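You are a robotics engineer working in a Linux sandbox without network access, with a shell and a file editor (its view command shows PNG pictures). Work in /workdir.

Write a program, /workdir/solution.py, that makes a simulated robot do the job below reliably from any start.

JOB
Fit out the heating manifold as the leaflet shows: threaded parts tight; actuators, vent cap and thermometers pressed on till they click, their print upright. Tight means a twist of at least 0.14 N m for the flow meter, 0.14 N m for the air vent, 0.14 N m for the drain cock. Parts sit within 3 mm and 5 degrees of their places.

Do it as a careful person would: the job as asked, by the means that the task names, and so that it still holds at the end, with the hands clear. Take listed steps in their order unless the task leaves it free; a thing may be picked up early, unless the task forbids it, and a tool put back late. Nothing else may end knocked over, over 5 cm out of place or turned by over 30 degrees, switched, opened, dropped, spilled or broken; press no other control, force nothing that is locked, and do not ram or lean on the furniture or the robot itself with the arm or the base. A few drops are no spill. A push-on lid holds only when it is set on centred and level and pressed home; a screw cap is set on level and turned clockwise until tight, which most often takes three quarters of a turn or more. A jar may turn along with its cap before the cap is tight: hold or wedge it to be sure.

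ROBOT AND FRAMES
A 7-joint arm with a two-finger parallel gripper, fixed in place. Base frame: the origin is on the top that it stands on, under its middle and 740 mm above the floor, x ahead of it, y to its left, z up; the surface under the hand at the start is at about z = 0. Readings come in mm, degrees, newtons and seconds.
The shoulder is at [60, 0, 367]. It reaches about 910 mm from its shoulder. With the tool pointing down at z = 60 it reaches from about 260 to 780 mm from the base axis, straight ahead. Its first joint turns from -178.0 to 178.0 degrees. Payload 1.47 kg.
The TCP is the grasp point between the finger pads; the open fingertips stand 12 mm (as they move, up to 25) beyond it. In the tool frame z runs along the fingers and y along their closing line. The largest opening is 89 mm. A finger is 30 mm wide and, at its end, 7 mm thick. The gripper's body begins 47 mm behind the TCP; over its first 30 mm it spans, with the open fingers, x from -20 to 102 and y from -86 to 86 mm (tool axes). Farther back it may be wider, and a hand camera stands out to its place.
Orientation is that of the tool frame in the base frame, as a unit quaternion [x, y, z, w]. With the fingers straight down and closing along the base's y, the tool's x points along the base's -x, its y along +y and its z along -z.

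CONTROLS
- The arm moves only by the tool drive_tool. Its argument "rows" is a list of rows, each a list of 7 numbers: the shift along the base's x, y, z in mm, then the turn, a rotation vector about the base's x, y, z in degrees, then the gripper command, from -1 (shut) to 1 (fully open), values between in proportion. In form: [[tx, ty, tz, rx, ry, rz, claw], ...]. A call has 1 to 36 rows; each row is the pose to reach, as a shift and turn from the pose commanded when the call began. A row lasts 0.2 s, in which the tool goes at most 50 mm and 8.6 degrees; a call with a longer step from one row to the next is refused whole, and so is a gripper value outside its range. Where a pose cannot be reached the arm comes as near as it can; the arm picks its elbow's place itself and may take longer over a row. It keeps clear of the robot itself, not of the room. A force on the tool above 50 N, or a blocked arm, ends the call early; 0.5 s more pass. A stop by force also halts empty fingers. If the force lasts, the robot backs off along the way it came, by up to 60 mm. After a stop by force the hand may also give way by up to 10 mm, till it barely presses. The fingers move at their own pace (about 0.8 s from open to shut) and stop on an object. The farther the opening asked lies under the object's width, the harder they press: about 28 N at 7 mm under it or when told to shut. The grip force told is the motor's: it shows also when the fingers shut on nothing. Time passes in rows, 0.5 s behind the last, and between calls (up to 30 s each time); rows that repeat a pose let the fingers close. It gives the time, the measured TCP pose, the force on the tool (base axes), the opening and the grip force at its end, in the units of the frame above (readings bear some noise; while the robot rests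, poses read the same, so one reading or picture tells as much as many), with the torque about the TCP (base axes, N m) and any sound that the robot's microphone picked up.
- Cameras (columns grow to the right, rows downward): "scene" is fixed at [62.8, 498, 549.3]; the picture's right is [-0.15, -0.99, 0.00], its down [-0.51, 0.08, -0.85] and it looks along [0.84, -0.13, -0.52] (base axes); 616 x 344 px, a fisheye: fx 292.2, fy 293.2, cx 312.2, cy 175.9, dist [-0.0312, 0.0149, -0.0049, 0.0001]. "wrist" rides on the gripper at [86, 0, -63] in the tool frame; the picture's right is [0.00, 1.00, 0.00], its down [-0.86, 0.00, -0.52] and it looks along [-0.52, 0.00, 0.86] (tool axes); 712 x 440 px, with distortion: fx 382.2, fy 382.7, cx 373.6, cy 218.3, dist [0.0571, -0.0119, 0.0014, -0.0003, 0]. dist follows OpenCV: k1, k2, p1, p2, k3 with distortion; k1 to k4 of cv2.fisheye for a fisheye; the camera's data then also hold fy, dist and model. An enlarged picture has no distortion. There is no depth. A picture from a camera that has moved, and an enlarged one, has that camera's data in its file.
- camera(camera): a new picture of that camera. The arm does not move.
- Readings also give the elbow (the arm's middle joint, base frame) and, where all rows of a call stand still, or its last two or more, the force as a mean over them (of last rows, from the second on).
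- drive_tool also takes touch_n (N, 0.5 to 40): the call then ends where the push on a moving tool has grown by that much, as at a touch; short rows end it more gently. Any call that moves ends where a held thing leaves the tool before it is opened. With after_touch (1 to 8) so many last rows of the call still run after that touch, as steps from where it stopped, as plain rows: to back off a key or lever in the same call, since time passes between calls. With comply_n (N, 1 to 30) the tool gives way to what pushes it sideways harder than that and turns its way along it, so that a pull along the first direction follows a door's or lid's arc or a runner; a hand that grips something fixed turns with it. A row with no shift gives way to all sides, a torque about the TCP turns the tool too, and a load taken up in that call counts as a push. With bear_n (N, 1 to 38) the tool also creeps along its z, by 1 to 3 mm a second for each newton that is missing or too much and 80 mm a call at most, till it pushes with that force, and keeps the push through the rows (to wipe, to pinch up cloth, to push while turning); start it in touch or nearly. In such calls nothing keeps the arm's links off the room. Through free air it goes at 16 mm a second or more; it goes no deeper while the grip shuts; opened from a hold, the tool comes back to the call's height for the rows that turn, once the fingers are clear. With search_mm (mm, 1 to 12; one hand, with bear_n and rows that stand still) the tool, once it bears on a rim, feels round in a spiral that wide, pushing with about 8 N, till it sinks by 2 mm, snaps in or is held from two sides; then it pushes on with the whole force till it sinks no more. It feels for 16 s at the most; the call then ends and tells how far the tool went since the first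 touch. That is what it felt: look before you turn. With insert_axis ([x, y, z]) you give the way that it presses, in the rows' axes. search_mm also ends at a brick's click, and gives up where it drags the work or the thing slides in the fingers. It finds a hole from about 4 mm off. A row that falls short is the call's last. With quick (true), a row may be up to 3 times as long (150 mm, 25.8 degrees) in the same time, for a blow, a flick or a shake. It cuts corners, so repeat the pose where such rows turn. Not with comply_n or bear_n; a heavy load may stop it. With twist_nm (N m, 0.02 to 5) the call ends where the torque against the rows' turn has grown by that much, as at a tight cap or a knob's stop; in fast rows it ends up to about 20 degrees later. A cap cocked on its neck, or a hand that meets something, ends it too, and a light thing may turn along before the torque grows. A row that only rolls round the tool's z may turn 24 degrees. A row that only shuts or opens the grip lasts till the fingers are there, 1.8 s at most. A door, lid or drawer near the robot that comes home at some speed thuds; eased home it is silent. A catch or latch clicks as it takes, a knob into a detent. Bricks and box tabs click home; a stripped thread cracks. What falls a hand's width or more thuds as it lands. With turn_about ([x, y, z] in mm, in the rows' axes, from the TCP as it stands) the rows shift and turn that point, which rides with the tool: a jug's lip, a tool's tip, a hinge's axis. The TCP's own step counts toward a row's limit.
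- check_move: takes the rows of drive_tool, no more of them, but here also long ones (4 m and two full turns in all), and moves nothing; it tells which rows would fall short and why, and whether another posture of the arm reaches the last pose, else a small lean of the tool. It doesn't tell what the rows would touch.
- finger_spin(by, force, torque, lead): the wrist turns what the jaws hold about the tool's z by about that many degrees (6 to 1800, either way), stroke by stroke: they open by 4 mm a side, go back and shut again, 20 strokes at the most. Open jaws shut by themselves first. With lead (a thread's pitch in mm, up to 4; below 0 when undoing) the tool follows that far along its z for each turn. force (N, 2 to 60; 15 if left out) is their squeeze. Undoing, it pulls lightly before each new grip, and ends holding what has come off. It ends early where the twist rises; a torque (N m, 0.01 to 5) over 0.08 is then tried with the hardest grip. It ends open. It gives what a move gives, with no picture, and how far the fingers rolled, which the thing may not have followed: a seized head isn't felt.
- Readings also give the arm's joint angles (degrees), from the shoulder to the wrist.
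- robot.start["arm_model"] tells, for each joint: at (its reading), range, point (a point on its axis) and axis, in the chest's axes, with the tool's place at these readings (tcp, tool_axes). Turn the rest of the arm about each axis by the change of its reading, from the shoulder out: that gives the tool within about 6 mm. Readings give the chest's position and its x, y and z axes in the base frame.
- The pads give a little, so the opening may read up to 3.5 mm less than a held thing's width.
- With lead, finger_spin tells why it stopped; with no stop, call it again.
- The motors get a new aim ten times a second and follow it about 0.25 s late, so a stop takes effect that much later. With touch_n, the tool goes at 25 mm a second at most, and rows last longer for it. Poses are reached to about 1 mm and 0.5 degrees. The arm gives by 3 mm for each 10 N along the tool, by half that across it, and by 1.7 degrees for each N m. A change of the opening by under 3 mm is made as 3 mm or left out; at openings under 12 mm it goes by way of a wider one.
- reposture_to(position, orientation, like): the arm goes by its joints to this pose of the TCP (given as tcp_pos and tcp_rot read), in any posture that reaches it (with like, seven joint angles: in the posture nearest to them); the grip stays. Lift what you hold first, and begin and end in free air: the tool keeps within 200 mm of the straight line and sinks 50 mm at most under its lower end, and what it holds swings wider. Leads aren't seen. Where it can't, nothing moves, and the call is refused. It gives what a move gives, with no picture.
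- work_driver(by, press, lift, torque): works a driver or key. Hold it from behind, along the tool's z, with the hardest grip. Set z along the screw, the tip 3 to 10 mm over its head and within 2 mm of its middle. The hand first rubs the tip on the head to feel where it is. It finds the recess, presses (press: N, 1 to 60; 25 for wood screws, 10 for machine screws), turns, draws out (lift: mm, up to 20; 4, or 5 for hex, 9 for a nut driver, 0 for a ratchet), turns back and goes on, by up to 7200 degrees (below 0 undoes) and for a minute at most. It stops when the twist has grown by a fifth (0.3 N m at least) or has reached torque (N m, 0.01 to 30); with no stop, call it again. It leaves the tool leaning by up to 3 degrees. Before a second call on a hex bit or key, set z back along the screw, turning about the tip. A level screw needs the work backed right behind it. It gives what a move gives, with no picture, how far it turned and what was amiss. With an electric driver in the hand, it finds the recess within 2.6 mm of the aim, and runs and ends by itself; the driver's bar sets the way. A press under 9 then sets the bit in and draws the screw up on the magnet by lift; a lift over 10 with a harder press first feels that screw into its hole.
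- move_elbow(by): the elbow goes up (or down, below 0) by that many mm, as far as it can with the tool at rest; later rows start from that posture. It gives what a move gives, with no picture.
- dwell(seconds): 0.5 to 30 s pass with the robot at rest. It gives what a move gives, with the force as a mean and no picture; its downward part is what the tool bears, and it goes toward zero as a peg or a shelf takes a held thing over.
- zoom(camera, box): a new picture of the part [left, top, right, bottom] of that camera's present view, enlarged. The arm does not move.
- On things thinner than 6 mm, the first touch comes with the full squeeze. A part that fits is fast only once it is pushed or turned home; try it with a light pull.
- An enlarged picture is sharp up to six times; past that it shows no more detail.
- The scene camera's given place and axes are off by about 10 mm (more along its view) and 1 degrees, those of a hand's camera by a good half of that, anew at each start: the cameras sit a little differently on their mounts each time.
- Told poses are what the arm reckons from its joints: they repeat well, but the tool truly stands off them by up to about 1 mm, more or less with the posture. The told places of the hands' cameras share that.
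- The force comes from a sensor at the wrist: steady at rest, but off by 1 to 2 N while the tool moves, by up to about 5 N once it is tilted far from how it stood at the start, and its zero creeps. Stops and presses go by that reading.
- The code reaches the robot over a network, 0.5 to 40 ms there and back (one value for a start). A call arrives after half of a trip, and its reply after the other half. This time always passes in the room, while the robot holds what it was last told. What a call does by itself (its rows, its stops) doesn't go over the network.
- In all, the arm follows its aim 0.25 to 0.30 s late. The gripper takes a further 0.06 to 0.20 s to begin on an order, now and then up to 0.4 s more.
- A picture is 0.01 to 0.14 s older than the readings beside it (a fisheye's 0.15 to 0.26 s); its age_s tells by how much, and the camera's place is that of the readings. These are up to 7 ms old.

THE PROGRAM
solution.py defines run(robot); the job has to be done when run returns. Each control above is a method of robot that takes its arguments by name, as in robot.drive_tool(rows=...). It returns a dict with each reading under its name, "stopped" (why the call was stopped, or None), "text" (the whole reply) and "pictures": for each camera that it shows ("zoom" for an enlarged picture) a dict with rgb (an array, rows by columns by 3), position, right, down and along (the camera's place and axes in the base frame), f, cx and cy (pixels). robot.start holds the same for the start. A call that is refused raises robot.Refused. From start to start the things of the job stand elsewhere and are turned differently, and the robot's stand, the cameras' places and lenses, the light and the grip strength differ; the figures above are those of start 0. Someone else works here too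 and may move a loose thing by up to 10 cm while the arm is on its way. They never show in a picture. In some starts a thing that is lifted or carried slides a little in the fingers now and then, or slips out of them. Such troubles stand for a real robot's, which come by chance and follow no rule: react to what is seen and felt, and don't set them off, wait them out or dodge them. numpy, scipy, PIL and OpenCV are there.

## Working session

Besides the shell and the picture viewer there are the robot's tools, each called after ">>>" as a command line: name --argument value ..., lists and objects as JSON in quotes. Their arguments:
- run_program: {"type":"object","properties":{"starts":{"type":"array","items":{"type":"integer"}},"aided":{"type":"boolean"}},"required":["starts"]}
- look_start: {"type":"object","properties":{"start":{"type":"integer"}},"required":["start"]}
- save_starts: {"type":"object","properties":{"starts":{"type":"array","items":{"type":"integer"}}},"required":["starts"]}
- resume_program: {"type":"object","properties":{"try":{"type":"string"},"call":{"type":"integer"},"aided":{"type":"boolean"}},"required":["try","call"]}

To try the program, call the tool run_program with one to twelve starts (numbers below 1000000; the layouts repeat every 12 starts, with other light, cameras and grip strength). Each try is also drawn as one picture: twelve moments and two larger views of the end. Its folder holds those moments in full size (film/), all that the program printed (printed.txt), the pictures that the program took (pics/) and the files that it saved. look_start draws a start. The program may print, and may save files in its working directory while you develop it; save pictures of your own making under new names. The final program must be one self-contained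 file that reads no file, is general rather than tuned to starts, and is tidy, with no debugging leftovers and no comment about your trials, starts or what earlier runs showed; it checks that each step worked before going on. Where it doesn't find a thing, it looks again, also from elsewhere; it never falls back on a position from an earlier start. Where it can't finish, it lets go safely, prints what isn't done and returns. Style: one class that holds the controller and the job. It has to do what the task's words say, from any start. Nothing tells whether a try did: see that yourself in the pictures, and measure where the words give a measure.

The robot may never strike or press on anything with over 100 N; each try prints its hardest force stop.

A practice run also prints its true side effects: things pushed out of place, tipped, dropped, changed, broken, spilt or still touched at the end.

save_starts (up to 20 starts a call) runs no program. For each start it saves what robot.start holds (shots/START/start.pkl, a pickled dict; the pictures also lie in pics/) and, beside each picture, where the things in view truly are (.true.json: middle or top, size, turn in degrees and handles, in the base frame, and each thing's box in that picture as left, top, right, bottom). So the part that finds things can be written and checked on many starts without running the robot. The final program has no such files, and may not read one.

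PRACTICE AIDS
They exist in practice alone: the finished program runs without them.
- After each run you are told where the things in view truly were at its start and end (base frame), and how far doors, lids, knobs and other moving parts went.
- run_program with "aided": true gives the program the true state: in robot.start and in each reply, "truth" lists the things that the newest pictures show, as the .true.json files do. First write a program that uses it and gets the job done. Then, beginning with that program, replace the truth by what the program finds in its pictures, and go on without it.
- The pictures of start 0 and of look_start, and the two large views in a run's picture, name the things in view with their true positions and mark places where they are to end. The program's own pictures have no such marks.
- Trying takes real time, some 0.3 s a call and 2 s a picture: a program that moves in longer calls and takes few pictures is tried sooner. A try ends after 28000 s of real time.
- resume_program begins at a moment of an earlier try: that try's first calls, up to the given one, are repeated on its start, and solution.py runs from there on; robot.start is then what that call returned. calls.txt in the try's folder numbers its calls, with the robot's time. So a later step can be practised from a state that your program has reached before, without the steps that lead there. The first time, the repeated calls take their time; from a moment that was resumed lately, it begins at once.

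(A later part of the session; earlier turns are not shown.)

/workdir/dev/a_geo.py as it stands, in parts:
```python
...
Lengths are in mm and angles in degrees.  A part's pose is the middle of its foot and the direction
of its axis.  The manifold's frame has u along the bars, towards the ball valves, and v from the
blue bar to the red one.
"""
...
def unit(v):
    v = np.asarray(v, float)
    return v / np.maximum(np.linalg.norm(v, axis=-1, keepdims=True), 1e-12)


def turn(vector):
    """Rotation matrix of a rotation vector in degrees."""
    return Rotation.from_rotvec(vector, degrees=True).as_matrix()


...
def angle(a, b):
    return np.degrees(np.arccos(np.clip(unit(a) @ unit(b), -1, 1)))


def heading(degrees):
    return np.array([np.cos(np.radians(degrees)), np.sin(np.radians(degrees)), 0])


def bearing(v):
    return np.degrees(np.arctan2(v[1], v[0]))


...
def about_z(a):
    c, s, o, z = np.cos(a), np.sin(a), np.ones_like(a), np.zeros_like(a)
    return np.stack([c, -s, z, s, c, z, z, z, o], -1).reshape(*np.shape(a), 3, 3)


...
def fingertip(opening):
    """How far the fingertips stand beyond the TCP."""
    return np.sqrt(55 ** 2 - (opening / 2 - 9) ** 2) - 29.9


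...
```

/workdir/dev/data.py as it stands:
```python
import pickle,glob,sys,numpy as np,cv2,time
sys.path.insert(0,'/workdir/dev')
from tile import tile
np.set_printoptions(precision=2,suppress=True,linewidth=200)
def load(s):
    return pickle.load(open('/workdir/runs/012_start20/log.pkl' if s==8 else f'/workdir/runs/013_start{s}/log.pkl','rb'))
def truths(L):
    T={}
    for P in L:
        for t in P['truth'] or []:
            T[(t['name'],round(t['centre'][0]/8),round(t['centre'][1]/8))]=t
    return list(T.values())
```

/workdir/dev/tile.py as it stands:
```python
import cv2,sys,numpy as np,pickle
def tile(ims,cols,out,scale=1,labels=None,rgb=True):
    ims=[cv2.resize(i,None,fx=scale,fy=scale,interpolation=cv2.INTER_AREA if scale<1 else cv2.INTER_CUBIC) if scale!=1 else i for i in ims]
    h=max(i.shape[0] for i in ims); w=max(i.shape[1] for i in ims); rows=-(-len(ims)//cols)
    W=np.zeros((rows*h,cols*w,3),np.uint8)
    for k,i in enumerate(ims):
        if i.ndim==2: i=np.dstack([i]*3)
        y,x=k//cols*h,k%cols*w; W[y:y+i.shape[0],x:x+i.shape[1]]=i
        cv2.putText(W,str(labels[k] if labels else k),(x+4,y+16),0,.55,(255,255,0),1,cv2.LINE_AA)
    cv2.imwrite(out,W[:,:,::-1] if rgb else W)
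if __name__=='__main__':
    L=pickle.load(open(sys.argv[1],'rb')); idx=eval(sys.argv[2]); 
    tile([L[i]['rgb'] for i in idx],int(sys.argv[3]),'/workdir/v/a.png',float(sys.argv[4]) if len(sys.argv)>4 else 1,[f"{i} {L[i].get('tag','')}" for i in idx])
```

View /workdir/v/a.png

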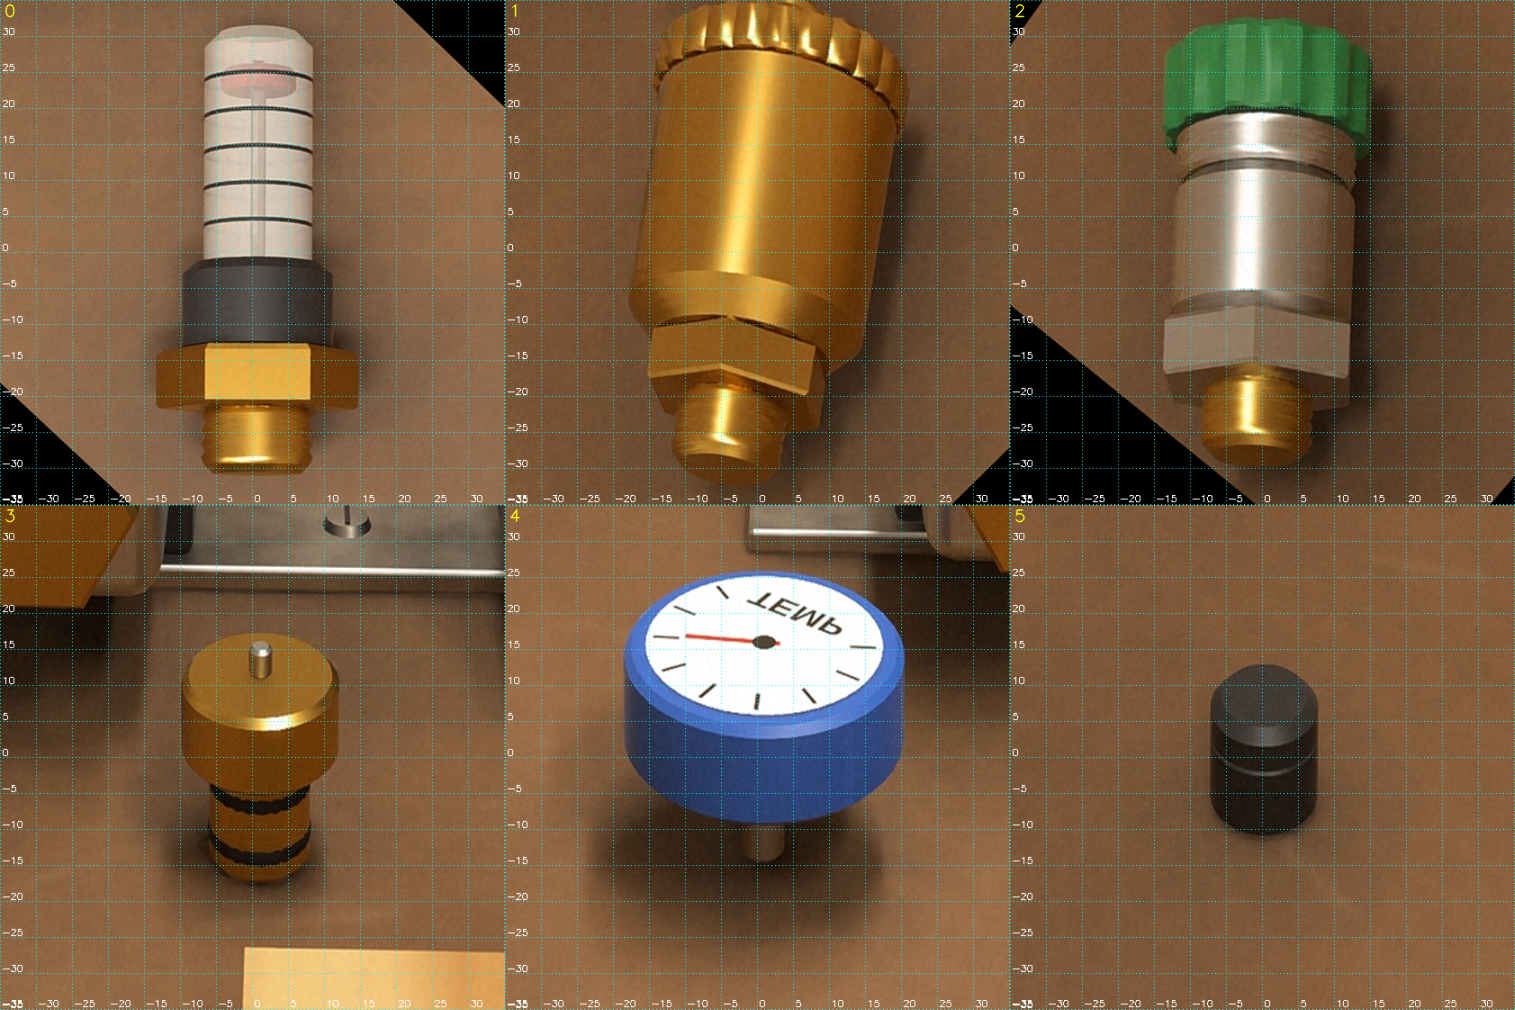

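```bash
cd /workdir
cat > dev/t.py <<'E'
exec(open('/workdir/dev/data.py').read())
L=pickle.load(open('runs/007_start11/log.pkl','rb'))
for k in (0,1,2): print({a:b for a,b in L[k].items() if a in('position','right','along','f','cx','cy')})
def sig(x,w): return 1/(1+np.exp(-np.clip(x/w,-20,20)))
def classes(rgb,T):
    x=np.log(cv2.GaussianBlur(rgb.astype('f4'),(0,0),.7)/T+.08)
    l=x[...,1]; a=x[...,0]-l; b=l-x[...,2]
    red=sig(a-.33,.05); green=sig(-a-.52,.05)*sig(b+.45,.05); blue=sig(-b-.62,.05)
    neutral=sig(-a-b-.3,.04)*(1-green)*(1-blue)*sig(-b-.12,.04)
    brass=np.maximum(sig(b-.24,.04)*(1-red),sig(l-.7,.06)*sig(b+.22,.04))
    table=sig(.22-np.hypot(a,b),.03)*sig(.6-l,.06)
    wood=sig(l-.3,.06)*sig(b,.04)*sig(.5-b,.05)
    return table,brass,neutral*sig(l-.1,.1),neutral*sig(.1-l,.1),red,blue,green,wood
C=np.array([[60,40,30],[255,200,0],[255,255,255],[120,0,160],[255,0,0],[0,80,255],[0,255,0],[0,200,200]])
ims=[]
for s in (0,5,7,8,10,6):
    L=load(s); T=np.median(np.concatenate([p['rgb'][:260:4,::4].reshape(-1,3) for p in L if p['tag']=='cal']),0)
    P=[p for p in L if p['tag']=='cal'][-1 if s!=6 else 2]
    e=np.stack(classes(P['rgb'],T),-1); print(s,T)
    ims.append((C[e.argmax(-1)]*(e.max(-1)>.5)[...,None]).astype('u1'))
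tile(ims,2,'v/a.png',1)
E
python3 dev/t.py
```

```text
{'position': array([333.7, 160.1, 397.4]), 'right': array([0., 1., 0.]), 'along': array([ 0.,  0., -1.]), 'f': 382.2, 'cx': 373.6, 'cy': 218.3}
{'position': array([333.7, 160.1, 397.4]), 'right': array([0., 1., 0.]), 'along': array([ 0.,  0., -1.]), 'f': 1373.9, 'cx': 758.0, 'cy': 483.0}
{'position': array([333.7, 160.1, 397.5]), 'right': array([0., 1., 0.]), 'along': array([ 0.,  0., -1.]), 'f': 1373.9, 'cx': 361.4, 'cy': 486.5}
0 [150. 113.  77.]
5 [122.  93.  63.]
7 [163. 114.  76.]
8 [143. 107.  80.]
10 [138. 104.  76.]
6 [133. 103.  78.]
```

View /workdir/v/a.png

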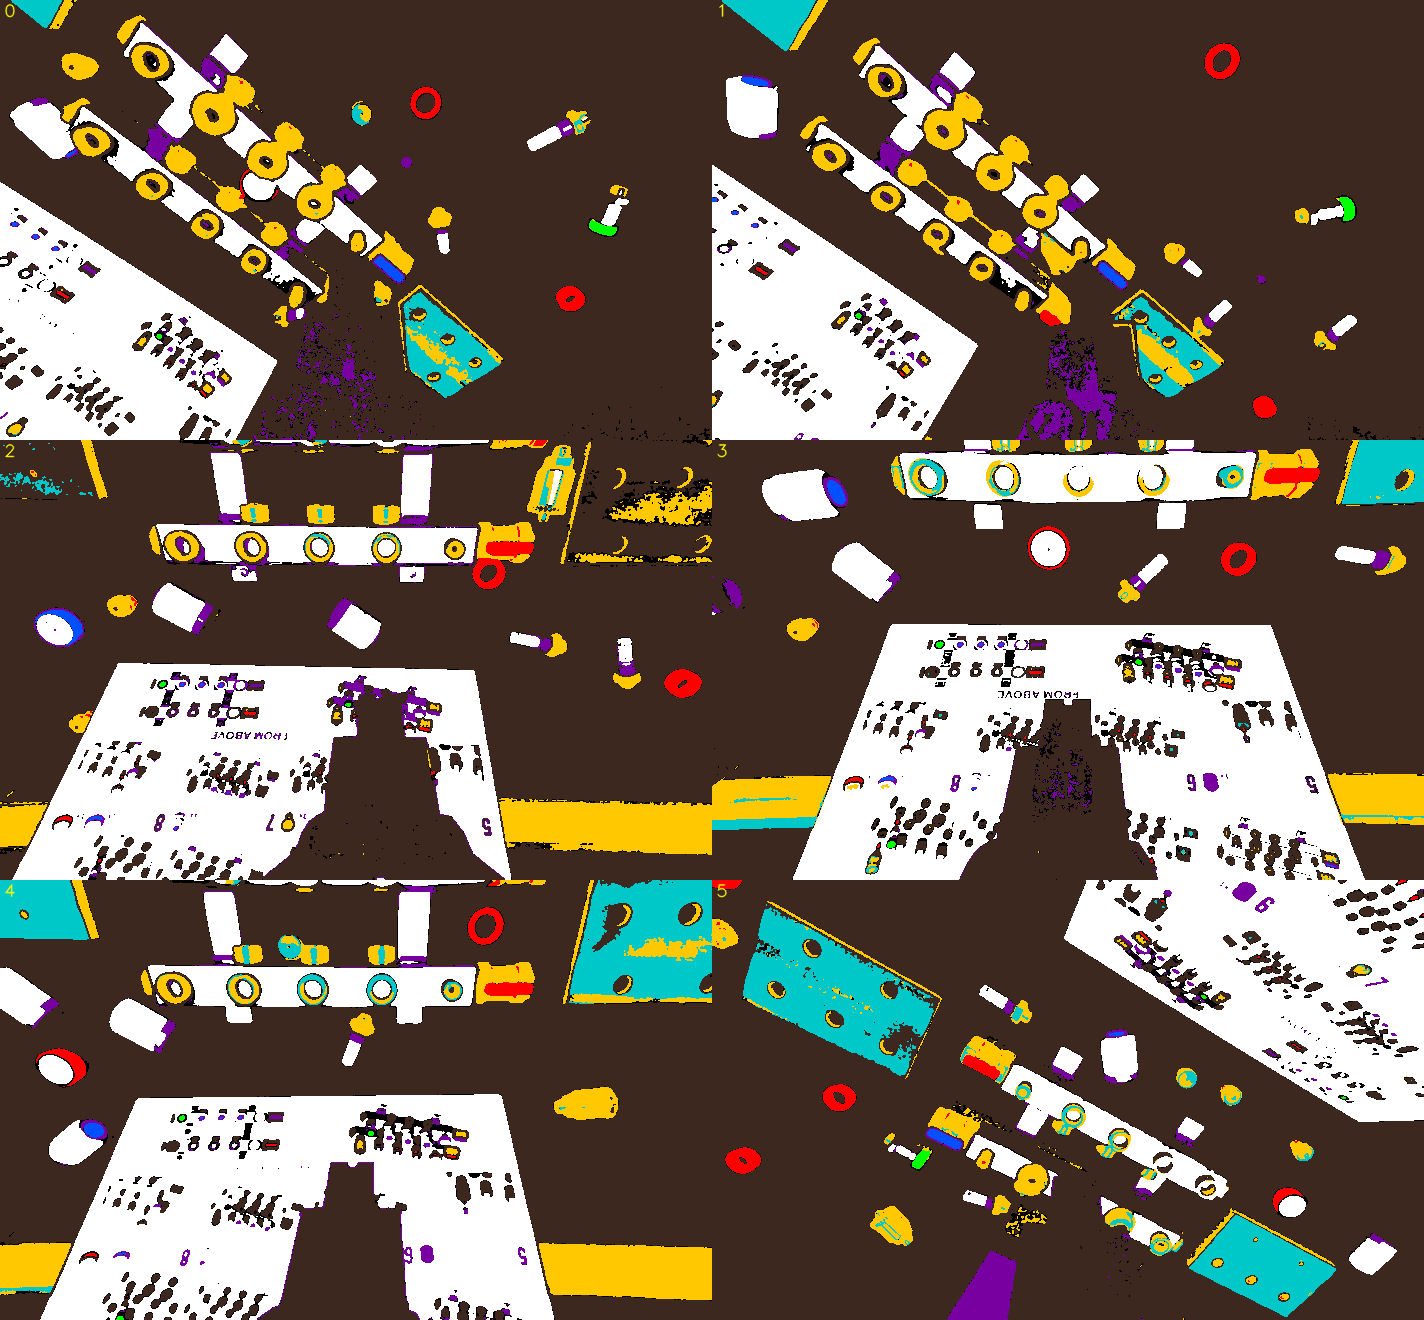

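```bash
cd /workdir && python3 - <<'E'
exec(open('/workdir/dev/data.py').read())
from collections import Counter,defaultdict
import json
D=defaultdict(Counter)
for s in range(12):
    for t in truths(load(s)): D[t['name']][(t['tilt'],t['centre'][2],tuple(t['size']))]+=1
for k,v in D.items(): print(k,dict(v))
E
```

```text
lock ring {(0, 7.0, (29.0, 29.0, 14.0)): 36}
valve insert {(0, 15.0, (22.0, 22.0, 29.0)): 36}
flow meter {(96, 11.0, (24.0, 28.0, 61.0)): 36}
valve actuator {(90, 20.0, (40.0, 40.0, 53.0)): 34, (0, 27.0, (40.0, 40.0, 53.0)): 2}
blue thermometer {(0, 15.0, (39.0, 39.0, 29.0)): 12}
air vent {(88, 17.0, (35.0, 35.0, 63.0)): 12}
vent cap {(0, 7.0, (15.0, 15.0, 14.0)): 12}
drain cock {(87, 14.0, (29.0, 29.0, 55.0)): 11}
red thermometer {(0, 15.0, (39.0, 39.0, 29.0)): 12}
insert holder {(0, 8.0, (180.0, 110.0, 16.0)): 5}
leaflet {(0, 133.0, (420.0, 193.0, 265.0)): 7}
meter holder {(0, 6.0, (180.0, 110.0, 12.0)): 6}
```

```bash
cd /workdir && cat > dev/b_vis.py <<'E'


# ---------------------------------------------------------------- the parts

TABLE, BRASS, WHITE, DARK, STEEL, RED, BLUE, GREEN, WOOD = range(9)


def thermometer_outline(colour):
    return [(0, 0, STEEL), (0, 3, STEEL), (15, 3, colour), (15, 19.5, colour), (27.5, 19.5, colour),
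            (29, 18, colour), (29, 16.5, WHITE), (29, 0, WHITE)]


# outline: (height, radius, material from there on), from the foot outwards and up; nut: heights of the hexagon;
# marks: (material, height, radius) of the patch to look for; rests: the tilts in which it can come to rest.
KINDS = {
    'flow meter': Record(
        outline=[(0, 0, BRASS), (0, 6.5, BRASS), (1, 7.5, BRASS), (9, 7.5, BRASS), (9, 12, BRASS), (17, 12, BRASS),
                 (17, 10.5, DARK), (28, 10.5, DARK), (29, 9.5, DARK), (29, 7.5, WHITE), (60, 7.5, WHITE),
                 (61, 6.5, WHITE), (61, 0, WHITE)],
        nut=(9, 17), mark=(WHITE, 45, 9), rests=(96, 0)),
    'drain cock': Record(
        outline=[(0, 0, BRASS), (0, 6.5, BRASS), (1, 7.5, BRASS), (9, 7.5, STEEL), (9, 12.5, STEEL), (18, 12.5, STEEL),
                 (43, 12.5, GREEN), (43, 14.3, GREEN), (54, 14.3, GREEN), (55, 13, GREEN), (55, 0, GREEN)],
        nut=(9, 18), mark=(GREEN, 49, 9), rests=(87, 180, 0)),
    'air vent': Record(
        outline=[(0, 0, BRASS), (0, 6.5, BRASS), (1, 7.5, BRASS), (9, 7.5, BRASS), (9, 11, BRASS), (16, 11, BRASS),
                 (21, 16.5, BRASS), (50, 16.5, BRASS), (50, 17.3, BRASS), (55, 17.3, BRASS), (55, 4, BRASS),
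                 (63, 4, BRASS), (63, 0, BRASS)],
        nut=(9, 16), mark=(BRASS, 34, 17), rests=(88, 0)),
    'actuator': Record(
        outline=[(8, 0, DARK), (8, 15.5, DARK), (0, 15.5, DARK), (0, 19.5, DARK), (8, 19.5, WHITE), (8, 20, WHITE),
                 (48, 20, WHITE), (51, 17, WHITE), (51, 11, BLUE), (53, 10.5, BLUE), (53, 0, BLUE)],
        nut=None, mark=(WHITE, 30, 20), rests=(90, 0, 180)),
    'valve insert': Record(
        outline=[(0, 0, BRASS), (0, 6.8, BRASS), (14, 6.8, BRASS), (14, 11, BRASS), (22.8, 11, BRASS), (24, 9.8, BRASS),
                 (24, 1.5, STEEL), (29, 1.5, STEEL), (29, 0, STEEL)],
        nut=None, mark=(BRASS, 20, 11), rests=(0, 74, 90)),
    'lock ring': Record(
        outline=[(0, 10.9, RED), (0, 14.1, RED), (14, 14.1, RED), (14, 10.9, RED), (0, 10.9, RED)],
        nut=None, mark=(RED, 8, 16), rests=(0, 90)),
    'vent cap': Record(
        outline=[(8, 0, DARK), (8, 4.3, DARK), (0, 4.3, DARK), (0, 7.5, DARK), (12.5, 7.5, DARK), (14, 6, DARK),
                 (14, 0, DARK)],
        nut=None, mark=(DARK, 9, 7), rests=(0, 90, 180)),
    'red thermometer': Record(outline=thermometer_outline(RED), nut=None, mark=(RED, 24, 24), rests=(0, 42, 90, 180)),
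    'blue thermometer': Record(outline=thermometer_outline(BLUE), nut=None, mark=(BLUE, 24, 24), rests=(0, 42, 90, 180)),
}


def length(kind):
    return max(point[0] for point in KINDS[kind].outline)


def resting(kind, tilt, spots):
    """Feet and axes of a part that rests on the table, for rows of (x, y of its middle, bearing of its axis)."""
    lean, way = np.radians(tilt), np.radians(spots[:, 2])
    axes = np.c_[np.sin(lean) * np.cos(way), np.sin(lean) * np.sin(way), np.full(len(way), np.cos(lean))]
    feet = spots - axes * length(kind) / 2
    feet[:, 2] = max(r * np.sin(lean) - h * np.cos(lean) for h, r, _ in KINDS[kind].outline)
    return feet, axes


def circle(radius, height, degrees):
    """Points of a level circle and its directions there."""
    c, s = np.cos(np.radians(degrees)), np.sin(np.radians(degrees))
    return np.c_[radius * c, radius * s, height + 0 * c], np.c_[-s, c, 0 * c]


@lru_cache(maxsize=None)
def appearance(kind, slope):
    """Coloured spots and edges that a part shows to a camera that is slope degrees off its axis, towards its x."""
    outline, nut, cell = np.array(KINDS[kind].outline, float), KINDS[kind].nut, 0.8
    skin, paint, edges = [], [], []
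    for (h0, r0, material), (h1, r1, _) in zip(outline, outline[1:]):
        for share in np.linspace(0, 1, 2 + int(np.hypot(h1 - h0, r1 - r0) / 0.5)):
            radius = r0 + share * (r1 - r0)
            skin.append(circle(radius, h0 + share * (h1 - h0), np.linspace(0, 360, 2 + int(radius * 13)))[0])
            paint += [material] * len(skin[-1])
        if r0 > 2 and not (nut and nut[0] <= h0 <= nut[1] and r0 > 10.7):
            edges.append(circle(r0, h0, np.arange(0, 360, 170 / r0)))
            if r0 == r1 and abs(h1 - h0) > 4 and 10 < slope < 170:
                heights = np.arange(min(h0, h1) + 1, max(h0, h1), 1.5)
                edges += [(np.c_[0 * heights, side * r0 + 0 * heights, heights], np.tile(Z, (len(heights), 1)))
                          for side in (1, -1)]
    skin, paint, seen = np.vstack(skin), np.array(paint, int), turn(Y * slope)
    middle = Z * length(kind) / 2

    def cells(points):
        return tuple(np.rint((points - middle) @ seen[:, :2] / cell + 56).astype(int).T)

    order = np.argsort(skin @ seen[:, 2])
    front = np.full((113, 113), -1)
    front[cells(skin[order])] = order
    covered = (front >= 0).astype(np.uint8)
    depth = cv2.erode(np.where(covered, skin[front] @ seen[:, 2], -99), np.ones((3, 3)))
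    points, ways = (np.vstack(part) for part in zip(*edges))
    shown = (points @ seen[:, 2] > depth[cells(points)] - 1) & (np.abs(ways @ seen[:, 2]) < 0.9)
    stride = 2 if covered.sum() < 1000 else 3 if covered.sum() < 2000 else 4
    spots = front[::stride, ::stride][front[::stride, ::stride] >= 0]
    gap = cv2.distanceTransform(1 - covered, cv2.DIST_L2, 3)[::stride, ::stride] * cell
    halo = middle + (np.argwhere((gap > 2) & (gap < 5)) * stride - 56) * cell @ seen[:, :2].T
    return Record(spots=np.vstack([skin[spots], halo]), paint=np.r_[paint[spots], [TABLE] * len(halo)],
                  area=(stride * cell) ** 2, edges=points[shown], ways=ways[shown])


# ---------------------------------------------------------------- pictures

def project(view, points):
    local = (points - view.place) @ view.axes
    return local[..., :2] / np.maximum(local[..., 2:], 1) * view.focal + view.centre


def unproject(view, pixels, height):
    """Where the pixels' rays meet a level plane."""
    rays = np.c_[(np.atleast_2d(pixels) - view.centre) / view.focal, np.ones(len(np.atleast_2d(pixels)))] @ view.axes.T
    return view.place + rays * ((height - view.place[2]) / np.minimum(rays[:, 2:], -0.05))


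def sample(image, pixels):
    """Values of an image at pixels[row, column]; zero outside."""
    return cv2.remap(image, pixels.astype(np.float32), None, cv2.INTER_LINEAR)


def soft(x, width):
    return 0.5 + 0.5 * np.tanh(x / width)


def materials(rgb, table_colour):
    """For each material, how well every pixel fits it (-1 to 1), with colours taken relative to the table's."""
    logs = np.log(cv2.GaussianBlur(rgb.astype(np.float32), (0, 0), 0.7) / np.float32(table_colour) + 0.08)
    light, warm, yellow = logs[..., 1], logs[..., 0] - logs[..., 1], logs[..., 1] - logs[..., 2]
    red = soft(warm - 0.33, 0.1)
    green = soft(-warm - 0.52, 0.1) * soft(yellow + 0.45, 0.1)
    blue = soft(-yellow - 0.62, 0.1)
    grey = soft(-warm - yellow - 0.27, 0.08) * soft(-yellow - 0.1, 0.08) * (1 - green) * (1 - blue)
    glare = soft(light - 0.7, 0.12) * (0.4 + 0.6 * soft(yellow + 0.22, 0.08))
    brass = np.maximum(soft(yellow - 0.24, 0.08) * (1 - red), glare)
    table = soft(0.22 - np.hypot(warm, yellow), 0.06) * soft(0.6 - light, 0.12)
    white = grey * soft(light - 0.1, 0.2)
    dark = np.maximum(grey * soft(0.1 - light, 0.2), 0.5 * soft(-0.75 - light, 0.2))
    wood = soft(light - 0.3, 0.12) * soft(yellow + 0.08, 0.08)
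    return 2 * np.stack([table, brass, white, dark, np.maximum(grey, 0.45 * table), red, blue, green, wood]) - 1


def edge_field(rgb, blur=1.0):
    """Every pixel's edge, with its direction's angle doubled and its strength between 0 and 1."""
    logs = cv2.GaussianBlur(np.log(rgb.astype(np.float32) + 25), (0, 0), blur)
    dx, dy = cv2.Sobel(logs, -1, 1, 0), cv2.Sobel(logs, -1, 0, 1)
    field = np.dstack([(dy * dy - dx * dx).sum(2), -2 * (dx * dy).sum(2)])
    return field / (np.linalg.norm(field, axis=2, keepdims=True) + 0.5)


def colour_fit(view, fits, points, paint):
    """How well the pixel of each point in points[guess, point] fits its paint."""
    column, row = np.moveaxis(np.rint(project(view, points)).astype(int), -1, 0)
    return fits[paint, np.clip(row, 0, fits.shape[1] - 1), np.clip(column, 0, fits.shape[2] - 1)]


def edge_fit(view, points, ways):
    """How well the picture's edges follow the directions ways at points[guess, point]."""
    pixels = project(view, points)
    dx, dy = np.moveaxis(unit(project(view, points + ways) - pixels), -1, 0)
    field = sample(view.edges, pixels)
    return field[..., 0] * (dx * dx - dy * dy) + field[..., 1] * 2 * dx * dy


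def facing(view, kind, feet, axes):
    """A part's appearance in a view, and for each guess at its pose the frame that it rides in."""
    sight = view.place - feet - axes * length(kind) / 2
    across = unit(np.cross(axes, sight) + 1e-6)
    frames = np.stack([np.cross(across, axes), across, axes], 1)
    return appearance(kind, 6 * round(angle(axes[0], sight[0]) / 6)), frames


def part_colour_score(view, fits, kind, feet, axes):
    """For each guess, the area in square mm that agrees with the part less the area that does not."""
    looks, frames = facing(view, kind, feet, axes)
    agree = colour_fit(view, fits, looks.spots @ frames + feet[:, None], looks.paint)
    return np.where(looks.paint == TABLE, 0.25 * (agree - np.abs(agree)), agree).sum(1) * looks.area


def part_edge_score(view, kind, feet, axes):
    looks, frames = facing(view, kind, feet, axes)
    return edge_fit(view, looks.edges @ frames + feet[:, None], looks.ways @ frames).mean(1)


def climb(score, start, spread, rounds=5, tries=60):
    """Random search for the best score near start; score takes a stack of guesses."""
    random = np.random.default_rng(0)
    best, spread = np.array(start, float), np.array(spread, float)
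    for _ in range(rounds):
        guesses = best + spread * np.vstack([0 * best, random.normal(size=(tries, len(best)))])
        scores = score(guesses)
        best, spread = guesses[scores.argmax()], spread * 0.55
    return best, scores.max()


def corners(solid):
    """Points whose hull is the solid."""
    if solid[15]:
        rim = circle(1, 0, np.arange(0, 360, 20))[0]
    else:
        rim = np.array([[1, 1, 0], [1, -1, 0], [-1, -1, 0], [-1, 1, 0]])
    return solid[:3] + np.vstack([rim + Z, rim - Z]) * solid[12:15] @ solid[3:12].reshape(3, 3).T


def cover(view, hulls):
    """Mask of the pixels that the hulls of the point sets cover."""
    mask = np.zeros(view.rgb.shape[:2], np.uint8)
    for points in hulls:
        depth = (points - view.place) @ view.axes[:, 2] - 10
        ahead = depth > 0
        if not ahead.any():
            continue
        share = (depth[ahead, None] / (depth[ahead, None] - depth[~ahead]))[..., None]
        cut = points[ahead, None] + share * (points[~ahead] - points[ahead, None])
        pixels = project(view, np.vstack([points[ahead], cut.reshape(-1, 3)]))
        cv2.fillConvexPoly(mask, cv2.convexHull(np.rint(pixels).astype(np.int32)), 1)
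    return mask > 0


def hand_hulls(opening):
    """Point sets in the tool frame whose hulls take in the fingers and their links."""
    hulls = []
    for side in (1, -1):
        for stations in (((-1, 12.5, -1, 8), (12, 16, -1, 8), (21, 16, -1, 10)),
                         ((21, 16, -1, 18), (46, 16, -1, 20)),
                         ((44, 18, -1, 30), (70, 20, -30, 48), (100, 20, -30, 48))):
            hulls.append(np.array([(x, side * (opening / 2 + y), fingertip(opening) - back)
                                   for back, half, inner, outer in stations for x in (half, -half) for y in (inner, outer)]))
    return hulls


def make_view(picture, tool_pos, tool_rot, opening):
    """A picture without its distortion, with the pose of the hand that took it."""
    rgb = picture['rgb']
    focal, centre = np.array([picture['f'], picture.get('fy', picture['f'])]), np.array([picture['cx'], picture['cy']])
    valid = np.ones(rgb.shape[:2], np.uint8)
    if 'dist' in picture:
        lens = np.array([[focal[0], 0, centre[0]], [0, focal[1], centre[1]], [0, 0, 1]])
        maps = cv2.initUndistortRectifyMap(lens, np.array(picture['dist']), None, lens, rgb.shape[1::-1], cv2.CV_32FC1)
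        rgb = cv2.remap(rgb, *maps, cv2.INTER_CUBIC, borderMode=cv2.BORDER_REPLICATE)
        valid = cv2.remap(valid, *maps, cv2.INTER_NEAREST)
    valid[[0, -1]] = valid[:, [0, -1]] = 0
    return Record(rgb=rgb, told_focal=focal, centre=centre, valid=valid > 0, tool_pos=tool_pos, tool_rot=tool_rot,
                  opening=opening)


def aim(view, mount):
    """Sets a view's camera from the mount: place, rotation vector and per cent of focal length."""
    view.place = view.tool_pos + view.tool_rot @ mount[:3]
    view.axes = view.tool_rot @ turn(mount[3:6])
    view.focal = view.told_focal * (1 + mount[6] / 100)
    return view


def develop(view, table_colour):
    """Works out a view's materials and edges, blank where the hand is in the way."""
    clear = view.valid & ~cover(view, [hull @ view.tool_rot.T + view.tool_pos for hull in hand_hulls(view.opening)])
    view.clear = clear
    view.fits = (materials(view.rgb, table_colour) * clear).astype(np.float16)
    view.edges = edge_field(view.rgb) * clear[..., None]
    return view


def peaks(image, blur, least):
    """Pixels (column, row) where the blurred image has a local maximum, the highest first."""
    smooth = cv2.GaussianBlur(image.astype(np.float32), (0, 0), blur)
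    rows, columns = np.nonzero((smooth > least) & (smooth >= cv2.dilate(smooth, np.ones((int(2 * blur) | 3,) * 2))))
    kept = []
    for pixel in np.c_[columns, rows][np.argsort(-smooth[rows, columns])[:400]]:
        if all(np.hypot(*(pixel - other)) > 2 * blur for other in kept):
            kept.append(pixel)
    return np.array(kept, float).reshape(-1, 2)


# ---------------------------------------------------------------- the manifold and its surroundings

THREADED, VALVE, WELL = (69, (8.5, 9.2, 12.5, 13)), (73, (7, 8.2, 13.8, 15)), (75, (3.3, 4.4, 7.5))
PORTS = [(np.array([u, v, form[0]], float), form[1])
         for v, middle in ((48, THREADED), (-48, VALVE))
         for u, form in ((-120, THREADED), (-60, middle), (0, middle), (60, middle), (120, WELL))]


def carried(places, points, shifted=True):
    """Points of a thing on the table in the base frame, for rows of its (x, y, yaw)."""
    places = np.atleast_2d(places)
    return points @ np.swapaxes(about_z(np.radians(places[:, 2])), 1, 2) + shifted * places[:, None] * [1, 1, 0]


def patch(us, vs, z, material):
    return [(u, v, z, material) for u in us for v in vs]


def manifold_spots():
    spots = patch(range(158, 186, 2), (45, 48, 51), 66, RED) + patch(range(158, 186, 2), (-45, -48, -51), 66, BLUE)
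    spots += patch([u + d for u in (-90, -30, 30, 90) for d in (-6, 6)], (-58, -48, -38, 38, 48, 58), 57, STEEL)
    for place, radii in PORTS:
        spots += [(*point, BRASS) for point in place + circle(radii[-1] - 2, 0, np.arange(0, 360, 40))[0]]
    return np.array(spots)


def paint_score(views, spots, places):
    """Mean agreement of coloured spots (u, v, z, material) with the views that see them, for rows of (x, y, yaw)."""
    agree = np.stack([colour_fit(view, view.fits, carried(places, spots[:, :3]), spots[:, 3].astype(int))
                      for view in views]).astype(float)
    return (agree.sum(0) / np.maximum(np.abs(agree).sum(0), 0.8)).mean(1)


def find_manifold(views):
    """Rough (x, y, yaw) of the manifold from its red and blue handles, or None."""
    handles = [np.vstack([unproject(view, peaks(view.fits[colour] > 0, 4, 0.3), 66) for view in views])
               for colour in (RED, BLUE)]
    guesses = []
    for red in handles[0]:
        for blue in handles[1]:
            if abs(np.linalg.norm(red - blue) - 96) < 16:
                yaw = bearing(red - blue) - 90
                guesses.append(np.r_[((red + blue) / 2 - 172 * heading(yaw))[:2], yaw])
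    spots = manifold_spots()
    found = [climb(lambda places: paint_score(views, spots, places), guess, (12, 12, 4), 6)
             for guess in sorted(guesses, key=lambda guess: -paint_score(views, spots, guess)[0])[:8]]
    place, score = max(found, key=lambda item: item[1], default=(None, 0))
    return place if score > 0.4 else None


def find_rim(view, middle, radii, reach):
    """Best middle of level concentric edges within reach of a guess, and how well they show."""
    points, ways = (np.vstack(part) for part in zip(*(circle(r, 0, np.arange(0, 360, 12)) for r in radii)))
    for span in (reach, reach / 8):
        steps = np.linspace(-span, span, 17)
        middles = middle + np.array([(x, y, 0) for x in steps for y in steps])
        scores = edge_fit(view, middles[:, None] + points, ways).mean(1)
        middle = middles[scores.argmax()]
    return middle, scores.max()


def calibrate(views, mount, place):
    """Refines the camera's mount and the manifold's place together, from the ports' rims in all views."""
    guess = first = np.r_[mount, place]
    ports = np.array([port for port, _ in PORTS])
    for reach in (9, 4, 1.5):
        sightings = []
        for view in views:
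            aim(view, guess[:7])
            seen = []
            for k, port in enumerate(carried(guess[7:], ports)[0]):
                if sample(view.clear.astype(np.float32), project(view, port + circle(16, 0, np.arange(0, 360, 45))[0])[None]).min() > 0.9:
                    middle, score = find_rim(view, port, PORTS[k][1], reach)
                    if score > 0.2:
                        seen.append((k, project(view, middle)))
            if seen:
                sightings.append((view, [k for k, _ in seen], np.array([pixel for _, pixel in seen])))

        def misses(x):
            world = carried(x[7:], ports)[0]
            errors = [(project(aim(view, x[:7]), world[seen]) - pixels).ravel() for view, seen, pixels in sightings]
            return np.concatenate(errors + [(x - first)[:7] / [30, 30, 30, 6, 6, 6, 1]])

        result = least_squares(misses, guess, loss='cauchy', f_scale=0.7)
        guess = result.x
    for view in views:
        aim(view, guess[:7])
    return guess[:7], guess[7:], int((np.abs(result.fun[:-7]) < 0.7).sum()) // 2, result
E
cat > dev/vt.py <<'E'
exec(open('/workdir/dev/data.py').read())
exec(open('/workdir/dev/a_geo.py').read()); exec(open('/workdir/dev/b_vis.py').read())
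def views_of(L,mount=None):
    P=L[0]; M=Rotation.from_matrix(np.c_[P['right'],P['down'],P['along']]).as_matrix()
    nominal=np.r_[P['R'].T@(P['position']-P['p']),Rotation.from_matrix(P['R'].T@M).as_rotvec(degrees=True),0]
    V=[]
    for P in L:
        R=Rotation.from_matrix(np.c_[P['right'],P['down'],P['along']]).as_matrix()@turn(nominal[3:6]).T
        V.append(aim(make_view(P,P['p'],R,P['opening']),nominal if mount is None else mount))
    return V,nominal
def tcol(V): return np.median(np.concatenate([v.rgb[:260:4,::4].reshape(-1,3) for v in V]),0)
E
cat > dev/t.py <<'E'
exec(open('/workdir/dev/vt.py').read())
out={}
for s in range(12):
    L=load(s); V,m=views_of(L); T=tcol(V[-6:]); t0=time.time()
    for v in V: develop(v,T)
    t1=time.time(); pl=find_manifold(V[:-6]); t2=time.time()
    if pl is None: print(s,'none'); continue
    m2,pl2,n,r=calibrate(V,m,pl)
    print(s,pl,pl2,m2-m,n,len(r.fun)//2-3,np.median(np.abs(r.fun)).round(2),np.round([t1-t0,t2-t1,time.time()-t2],1))
    out[s]=(m2,pl2,T)
pickle.dump(out,open('dev/cal.pkl','wb'))
E
python3 dev/t.py
```

```text
0 none
1 none
2 none
3 none
4 none
5 none
6 none
7 none
8 none
9 none
10 none
11 none
```

```bash
cd /workdir && cat > dev/t.py <<'E'
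exec(open('/workdir/dev/vt.py').read())
L=load(11); V,m=views_of(L); T=tcol(V[-6:])
for v in V: develop(v,T)
print(m)
for c in (RED,BLUE): print(np.vstack([unproject(v, peaks(v.fits[c] > 0, 4, 0.3), 66) for v in V[:8]]).round().tolist())
sp=manifold_spots()
print(paint_score(V,sp,np.array([265,201,90.])),paint_score(V,sp,np.array([265,201,-90.])))
E
python3 dev/t.py
```

```text
[ 85.44  -1.04 -64.17 -24.33 -24.39  87.69   0.  ]
[[316.0, 385.0, 66.0], [220.0, 660.0, 66.0], [228.0, 680.0, 66.0], [178.0, 500.0, 66.0], [172.0, 479.0, 66.0], [135.0, 441.0, 66.0], [140.0, 421.0, 66.0], [320.0, 377.0, 66.0], [156.0, -184.0, 66.0], [711.0, 135.0, 66.0], [700.0, 130.0, 66.0], [160.0, -214.0, 66.0], [147.0, -244.0, 66.0], [114.0, -265.0, 66.0], [73.0, -254.0, 66.0], [52.0, -228.0, 66.0]]
[[219.0, 379.0, 66.0], [360.0, 63.0, 66.0], [353.0, -95.0, 66.0], [371.0, -10.0, 66.0], [353.0, -30.0, 66.0], [-677.0, -299.0, 66.0]]
[-0.31] [-0.33]
```

```bash
cd /workdir && python3 - <<'E'
import re
s=open('dev/b_vis.py').read()
s=s.replace("""PORTS = [(np.array([u, v, form[0]], float), form[1])
         for v, middle in ((48, THREADED), (-48, VALVE))
         for u, form in ((-120, THREADED), (-60, middle), (0, middle), (60, middle), (120, WELL))]""","""PORTS = [(np.array([x, y, form[0]], float), form[1])
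         for x, middle in ((48, THREADED), (-48, VALVE))
         for y, form in ((-120, THREADED), (-60, middle), (0, middle), (60, middle), (120, WELL))]""")
s=s.replace("""def patch(us, vs, z, material):
    return [(u, v, z, material) for u in us for v in vs]""","""def patch(xs, ys, z, material):
    return [(x, y, z, material) for x in xs for y in ys]""")
s=s.replace("""    spots = patch(range(158, 186, 2), (45, 48, 51), 66, RED) + patch(range(158, 186, 2), (-45, -48, -51), 66, BLUE)
    spots += patch([u + d for u in (-90, -30, 30, 90) for d in (-6, 6)], (-58, -48, -38, 38, 48, 58), 57, STEEL)
""","""    spots = patch((45, 48, 51), range(166, 194, 2), 66, RED) + patch((-45, -48, -51), range(166, 194, 2), 66, BLUE)
    spots += patch((-58, -48, -38, 38, 48, 58), [y + d for y in (-90, -30, 30, 90) for d in (-6, 6)], 57, STEEL)
""")
s=s.replace("(u, v, z, material)","(x, y, z, material)")
s=s.replace("""                yaw = bearing(red - blue) - 90
                guesses.append(np.r_[((red + blue) / 2 - 172 * heading(yaw))[:2], yaw])""","""                yaw = bearing(red - blue)
                guesses.append(np.r_[((red + blue) / 2 - 180 * heading(yaw + 90))[:2], yaw])""")
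open('dev/b_vis.py','w').write(s)
s=open('dev/a_geo.py').read()
s=s.replace("""The manifold's frame has u along the bars, towards the ball valves, and v from the
blue bar to the red one.""","""The manifold's frame has x from the blue bar to the red one and y along the bars,
towards the ball valves.""")
open('dev/a_geo.py','w').write(s)
E
cat > dev/t.py <<'E'
exec(open('/workdir/dev/vt.py').read())
out={}
for s in range(12):
    L=load(s); V,m=views_of(L); T=tcol(V[-6:]); t0=time.time()
    for v in V: develop(v,T)
    t1=time.time(); pl=find_manifold(V[:-6]); t2=time.time()
    if pl is None: print(s,'none'); continue
    m2,pl2,n,r=calibrate(V,m,pl)
    print(s,pl,pl2,m2-m,n,len(r.fun)//2-3,np.median(np.abs(r.fun)).round(2),np.round([t1-t0,t2-t1,time.time()-t2],1))
    out[s]=(m2,pl2,T)
pickle.dump(out,open('dev/cal.pkl','wb'))
E
python3 dev/t.py
```

```text
0 none
1 [ 253.05 -124.59  -46.68] [ 258.55 -117.4   -44.98] [-4.14 -0.72 -7.27 -0.02 -0.48 -0.35 -0.19] 61 75 0.26 [0.5 0.3 1.3]
2 [269.87 201.68  -0.15] [265.47 200.14   0.09] [-8.44  3.87  1.76  0.21  0.43 -0.41  0.13] 45 59 0.24 [0.5 0.1 1.1]
3 none
4 [272.92 199.83   0.05] [266.3  200.78   0.04] [-6.29  0.04  5.44 -0.58  0.09  0.32 -0.01] 46 58 0.25 [0.5 0.1 1.1]
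5 none
6 [264.59 150.34  -0.32] [265.6  149.79   0.08] [-0.52  2.4  10.85 -0.38  0.06 -0.67  0.12] 52 65 0.23 [0.5 0.1 1.2]
7 [266.8   97.16  -0.39] [265.9   99.93  -0.03] [-4.66 -1.4  -5.1   0.31  0.51 -0.14 -0.3 ] 55 67 0.26 [0.5 0.2 1.3]
8 [225.97 150.27   0.41] [216.13 150.12   0.02] [-9.34  6.18  3.44 -0.23  0.08  0.34 -0.21] 59 68 0.25 [0.5 0.2 1.3]
9 [266.54 195.69   0.43] [265.06 199.61   0.1 ] [ 1.92 -0.02 -1.36 -0.41 -0.    0.33 -0.25] 51 60 0.23 [0.5 0.3 1.1]
10 [267.63  99.55  -0.29] [265.38 100.82   0.08] [-3.7   7.42  3.81  0.36 -0.64 -0.04 -0.19] 60 66 0.19 [0.5 0.2 1.2]
11 [272.18 204.47   1.45] [265.78 200.07   0.09] [ 2.03  5.23  1.59 -0.68  0.05 -0.21  0.01] 48 62 0.23 [0.5 0.2 1.1]
```

```bash
cd /workdir && cat > dev/t.py <<'E'
exec(open('/workdir/dev/vt.py').read())
sp=manifold_spots()
for s,pl in ((0,[440,20,-45]),(3,[265,150,0]),(5,[258,-117,-45]),(11,[265,200,0])):
    L=load(s); V,m=views_of(L); T=tcol(V[-6:])
    for v in V: develop(v,T)
    V=V[:8]
    H=[np.vstack([unproject(v, peaks(v.fits[c] > 0, 4, 0.3), 66) for v in V]) for c in (RED,BLUE)]
    G=[]
    for red in H[0]:
        for blue in H[1]:
            if abs(np.linalg.norm(red - blue) - 96) < 16:
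                yaw = bearing(red - blue); g=np.r_[((red + blue) / 2 - 180 * heading(yaw + 90))[:2], yaw]
                r=[climb(lambda p: paint_score([v],sp,p),g,(12,12,4),6) for v in V]
                G.append((max(x[1] for x in r),g,climb(lambda p: paint_score(V,sp,p),g,(12,12,4),6)[1]))
    print(s,len(H[0]),len(H[1]),sorted(G,key=lambda x:-x[0])[:4])
E
python3 dev/t.py
```

```text
0 13 4 [(np.float64(0.46896087371551237), array([408.54,   9.17, -43.41]), np.float64(0.28530239712686145)), (np.float64(0.44812136512618883), array([402.07,  18.97, -46.17]), np.float64(0.27198920391571585))]
3 16 3 [(np.float64(0.6375421747431025), array([262.9 ,  97.87,   2.69]), np.float64(0.2486333658367494)), (np.float64(0.6334989221246393), array([265.47,  97.95,   2.63]), np.float64(0.24816479797841204)), (np.float64(0.6292691488523741), array([238.1 ,  95.78,  -6.07]), np.float64(0.23836412071809893)), (np.float64(0.6289419225744299), array([244.21,  93.  ,  -3.27]), np.float64(0.2511078088018634))]
5 18 6 [(np.float64(0.35603959710748345), array([384.95,  18.3 , -45.02]), np.float64(0.2970798943575428)), (np.float64(0.35118599625321123), array([381.57,  22.43, -45.62]), np.float64(0.28273079729282524)), (np.float64(0.018018018018018018), array([225.59, -91.06, 150.39]), np.float64(-0.7017844861326188)), (np.float64(-0.03153153153153153), array([159.57, -84.46, 170.85]), np.float64(-0.735418119594695))]
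11 16 6 [(np.float64(0.8083123043850735), array([279.42, 202.29,   3.65]), np.float64(0.5819101305378008)), (np.float64(0.8074495642034857), array([266.07, 197.82,  -1.2 ]), np.float64(0.5731435756735598)), (np.float64(0.0), array([358.32, 506.08, 115.41]), np.float64(-0.48421855307068773)), (np.float64(0.0), array([284.54, 554.65, 143.47]), np.float64(-0.43219952135454437))]
```

```bash
cd /workdir && cat >> dev/vt.py <<'E'
def plane(v,o,ex,ey,hx,hy,res=.5,step=10):
    gx=np.arange(-hx,hx+1e-6,res); gy=np.arange(hy,-hy-1e-6,-res)
    pts=np.array(o,float)+gx[None,:,None]*np.array(ex)+gy[:,None,None]*np.array(ey)
    im=sample(v.rgb,project(v,pts)).copy()
    if step:
        ox,oy=np.dot(o,ex),np.dot(o,ey)
        for x in np.arange(-(hx//step)*step,hx+1,step):
            k=int(round((x+hx)/res)); im[::6,k]=(0,255,255)
            if x%(2*step)==0: cv2.putText(im,str(int(x)),(k+2,len(im)-4),0,.35,(255,255,255))
        for y in np.arange(-(hy//step)*step,hy+1,step):
            k=int(round((hy-y)/res)); im[k,::6]=(0,255,255)
            if y%(2*step)==0: cv2.putText(im,str(int(y)),(2,k-2),0,.35,(255,255,255))
    return im
E
cat > dev/t.py <<'E'
exec(open('/workdir/dev/vt.py').read())
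L=pickle.load(open('runs/007_start11/log.pkl','rb'))
V,m=views_of(L); T=tcol(V[0:1])
W=[v for v,p in zip(V,L) if p['tag']=='man']
for v in W: develop(v,T)
m2,pl,n,r=calibrate(W,m,np.array([265,200,0.])); print(m2-m,pl,n)
for v in V: aim(v,m2)
for i,v in enumerate(W): print(i,v.place-[*pl[:2],0],v.axes[:,2])
tile([v.rgb for v in W],3,'v/a.png',.7)
pickle.dump((W,pl),open('/tmp/W.pkl','wb'))
E
python3 dev/t.py
```

```text
[ 2.56  2.57  2.24 -1.   -0.16 -0.86 -0.08] [265.3  199.77   0.65] 55
0 [ 65.06 -37.09 396.81] [ 0.02  0.02 -1.  ]
1 [  -7.23 -172.01  371.82] [ 0.08  0.52 -0.85]
2 [ -0.2   93.98 371.72] [ 0.1  -0.52 -0.85]
3 [151.75 -66.86 372.04] [-0.52  0.08 -0.85]
4 [-41.98 -87.69 391.04] [ 0.28  0.25 -0.93]
5 [-37.72  12.87 390.58] [ 0.29 -0.23 -0.93]
6 [ 49.22 -79.89 396.44] [-0.2   0.22 -0.96]
7 [ 53.83  -4.69 396.4 ] [-0.18 -0.23 -0.96]
```

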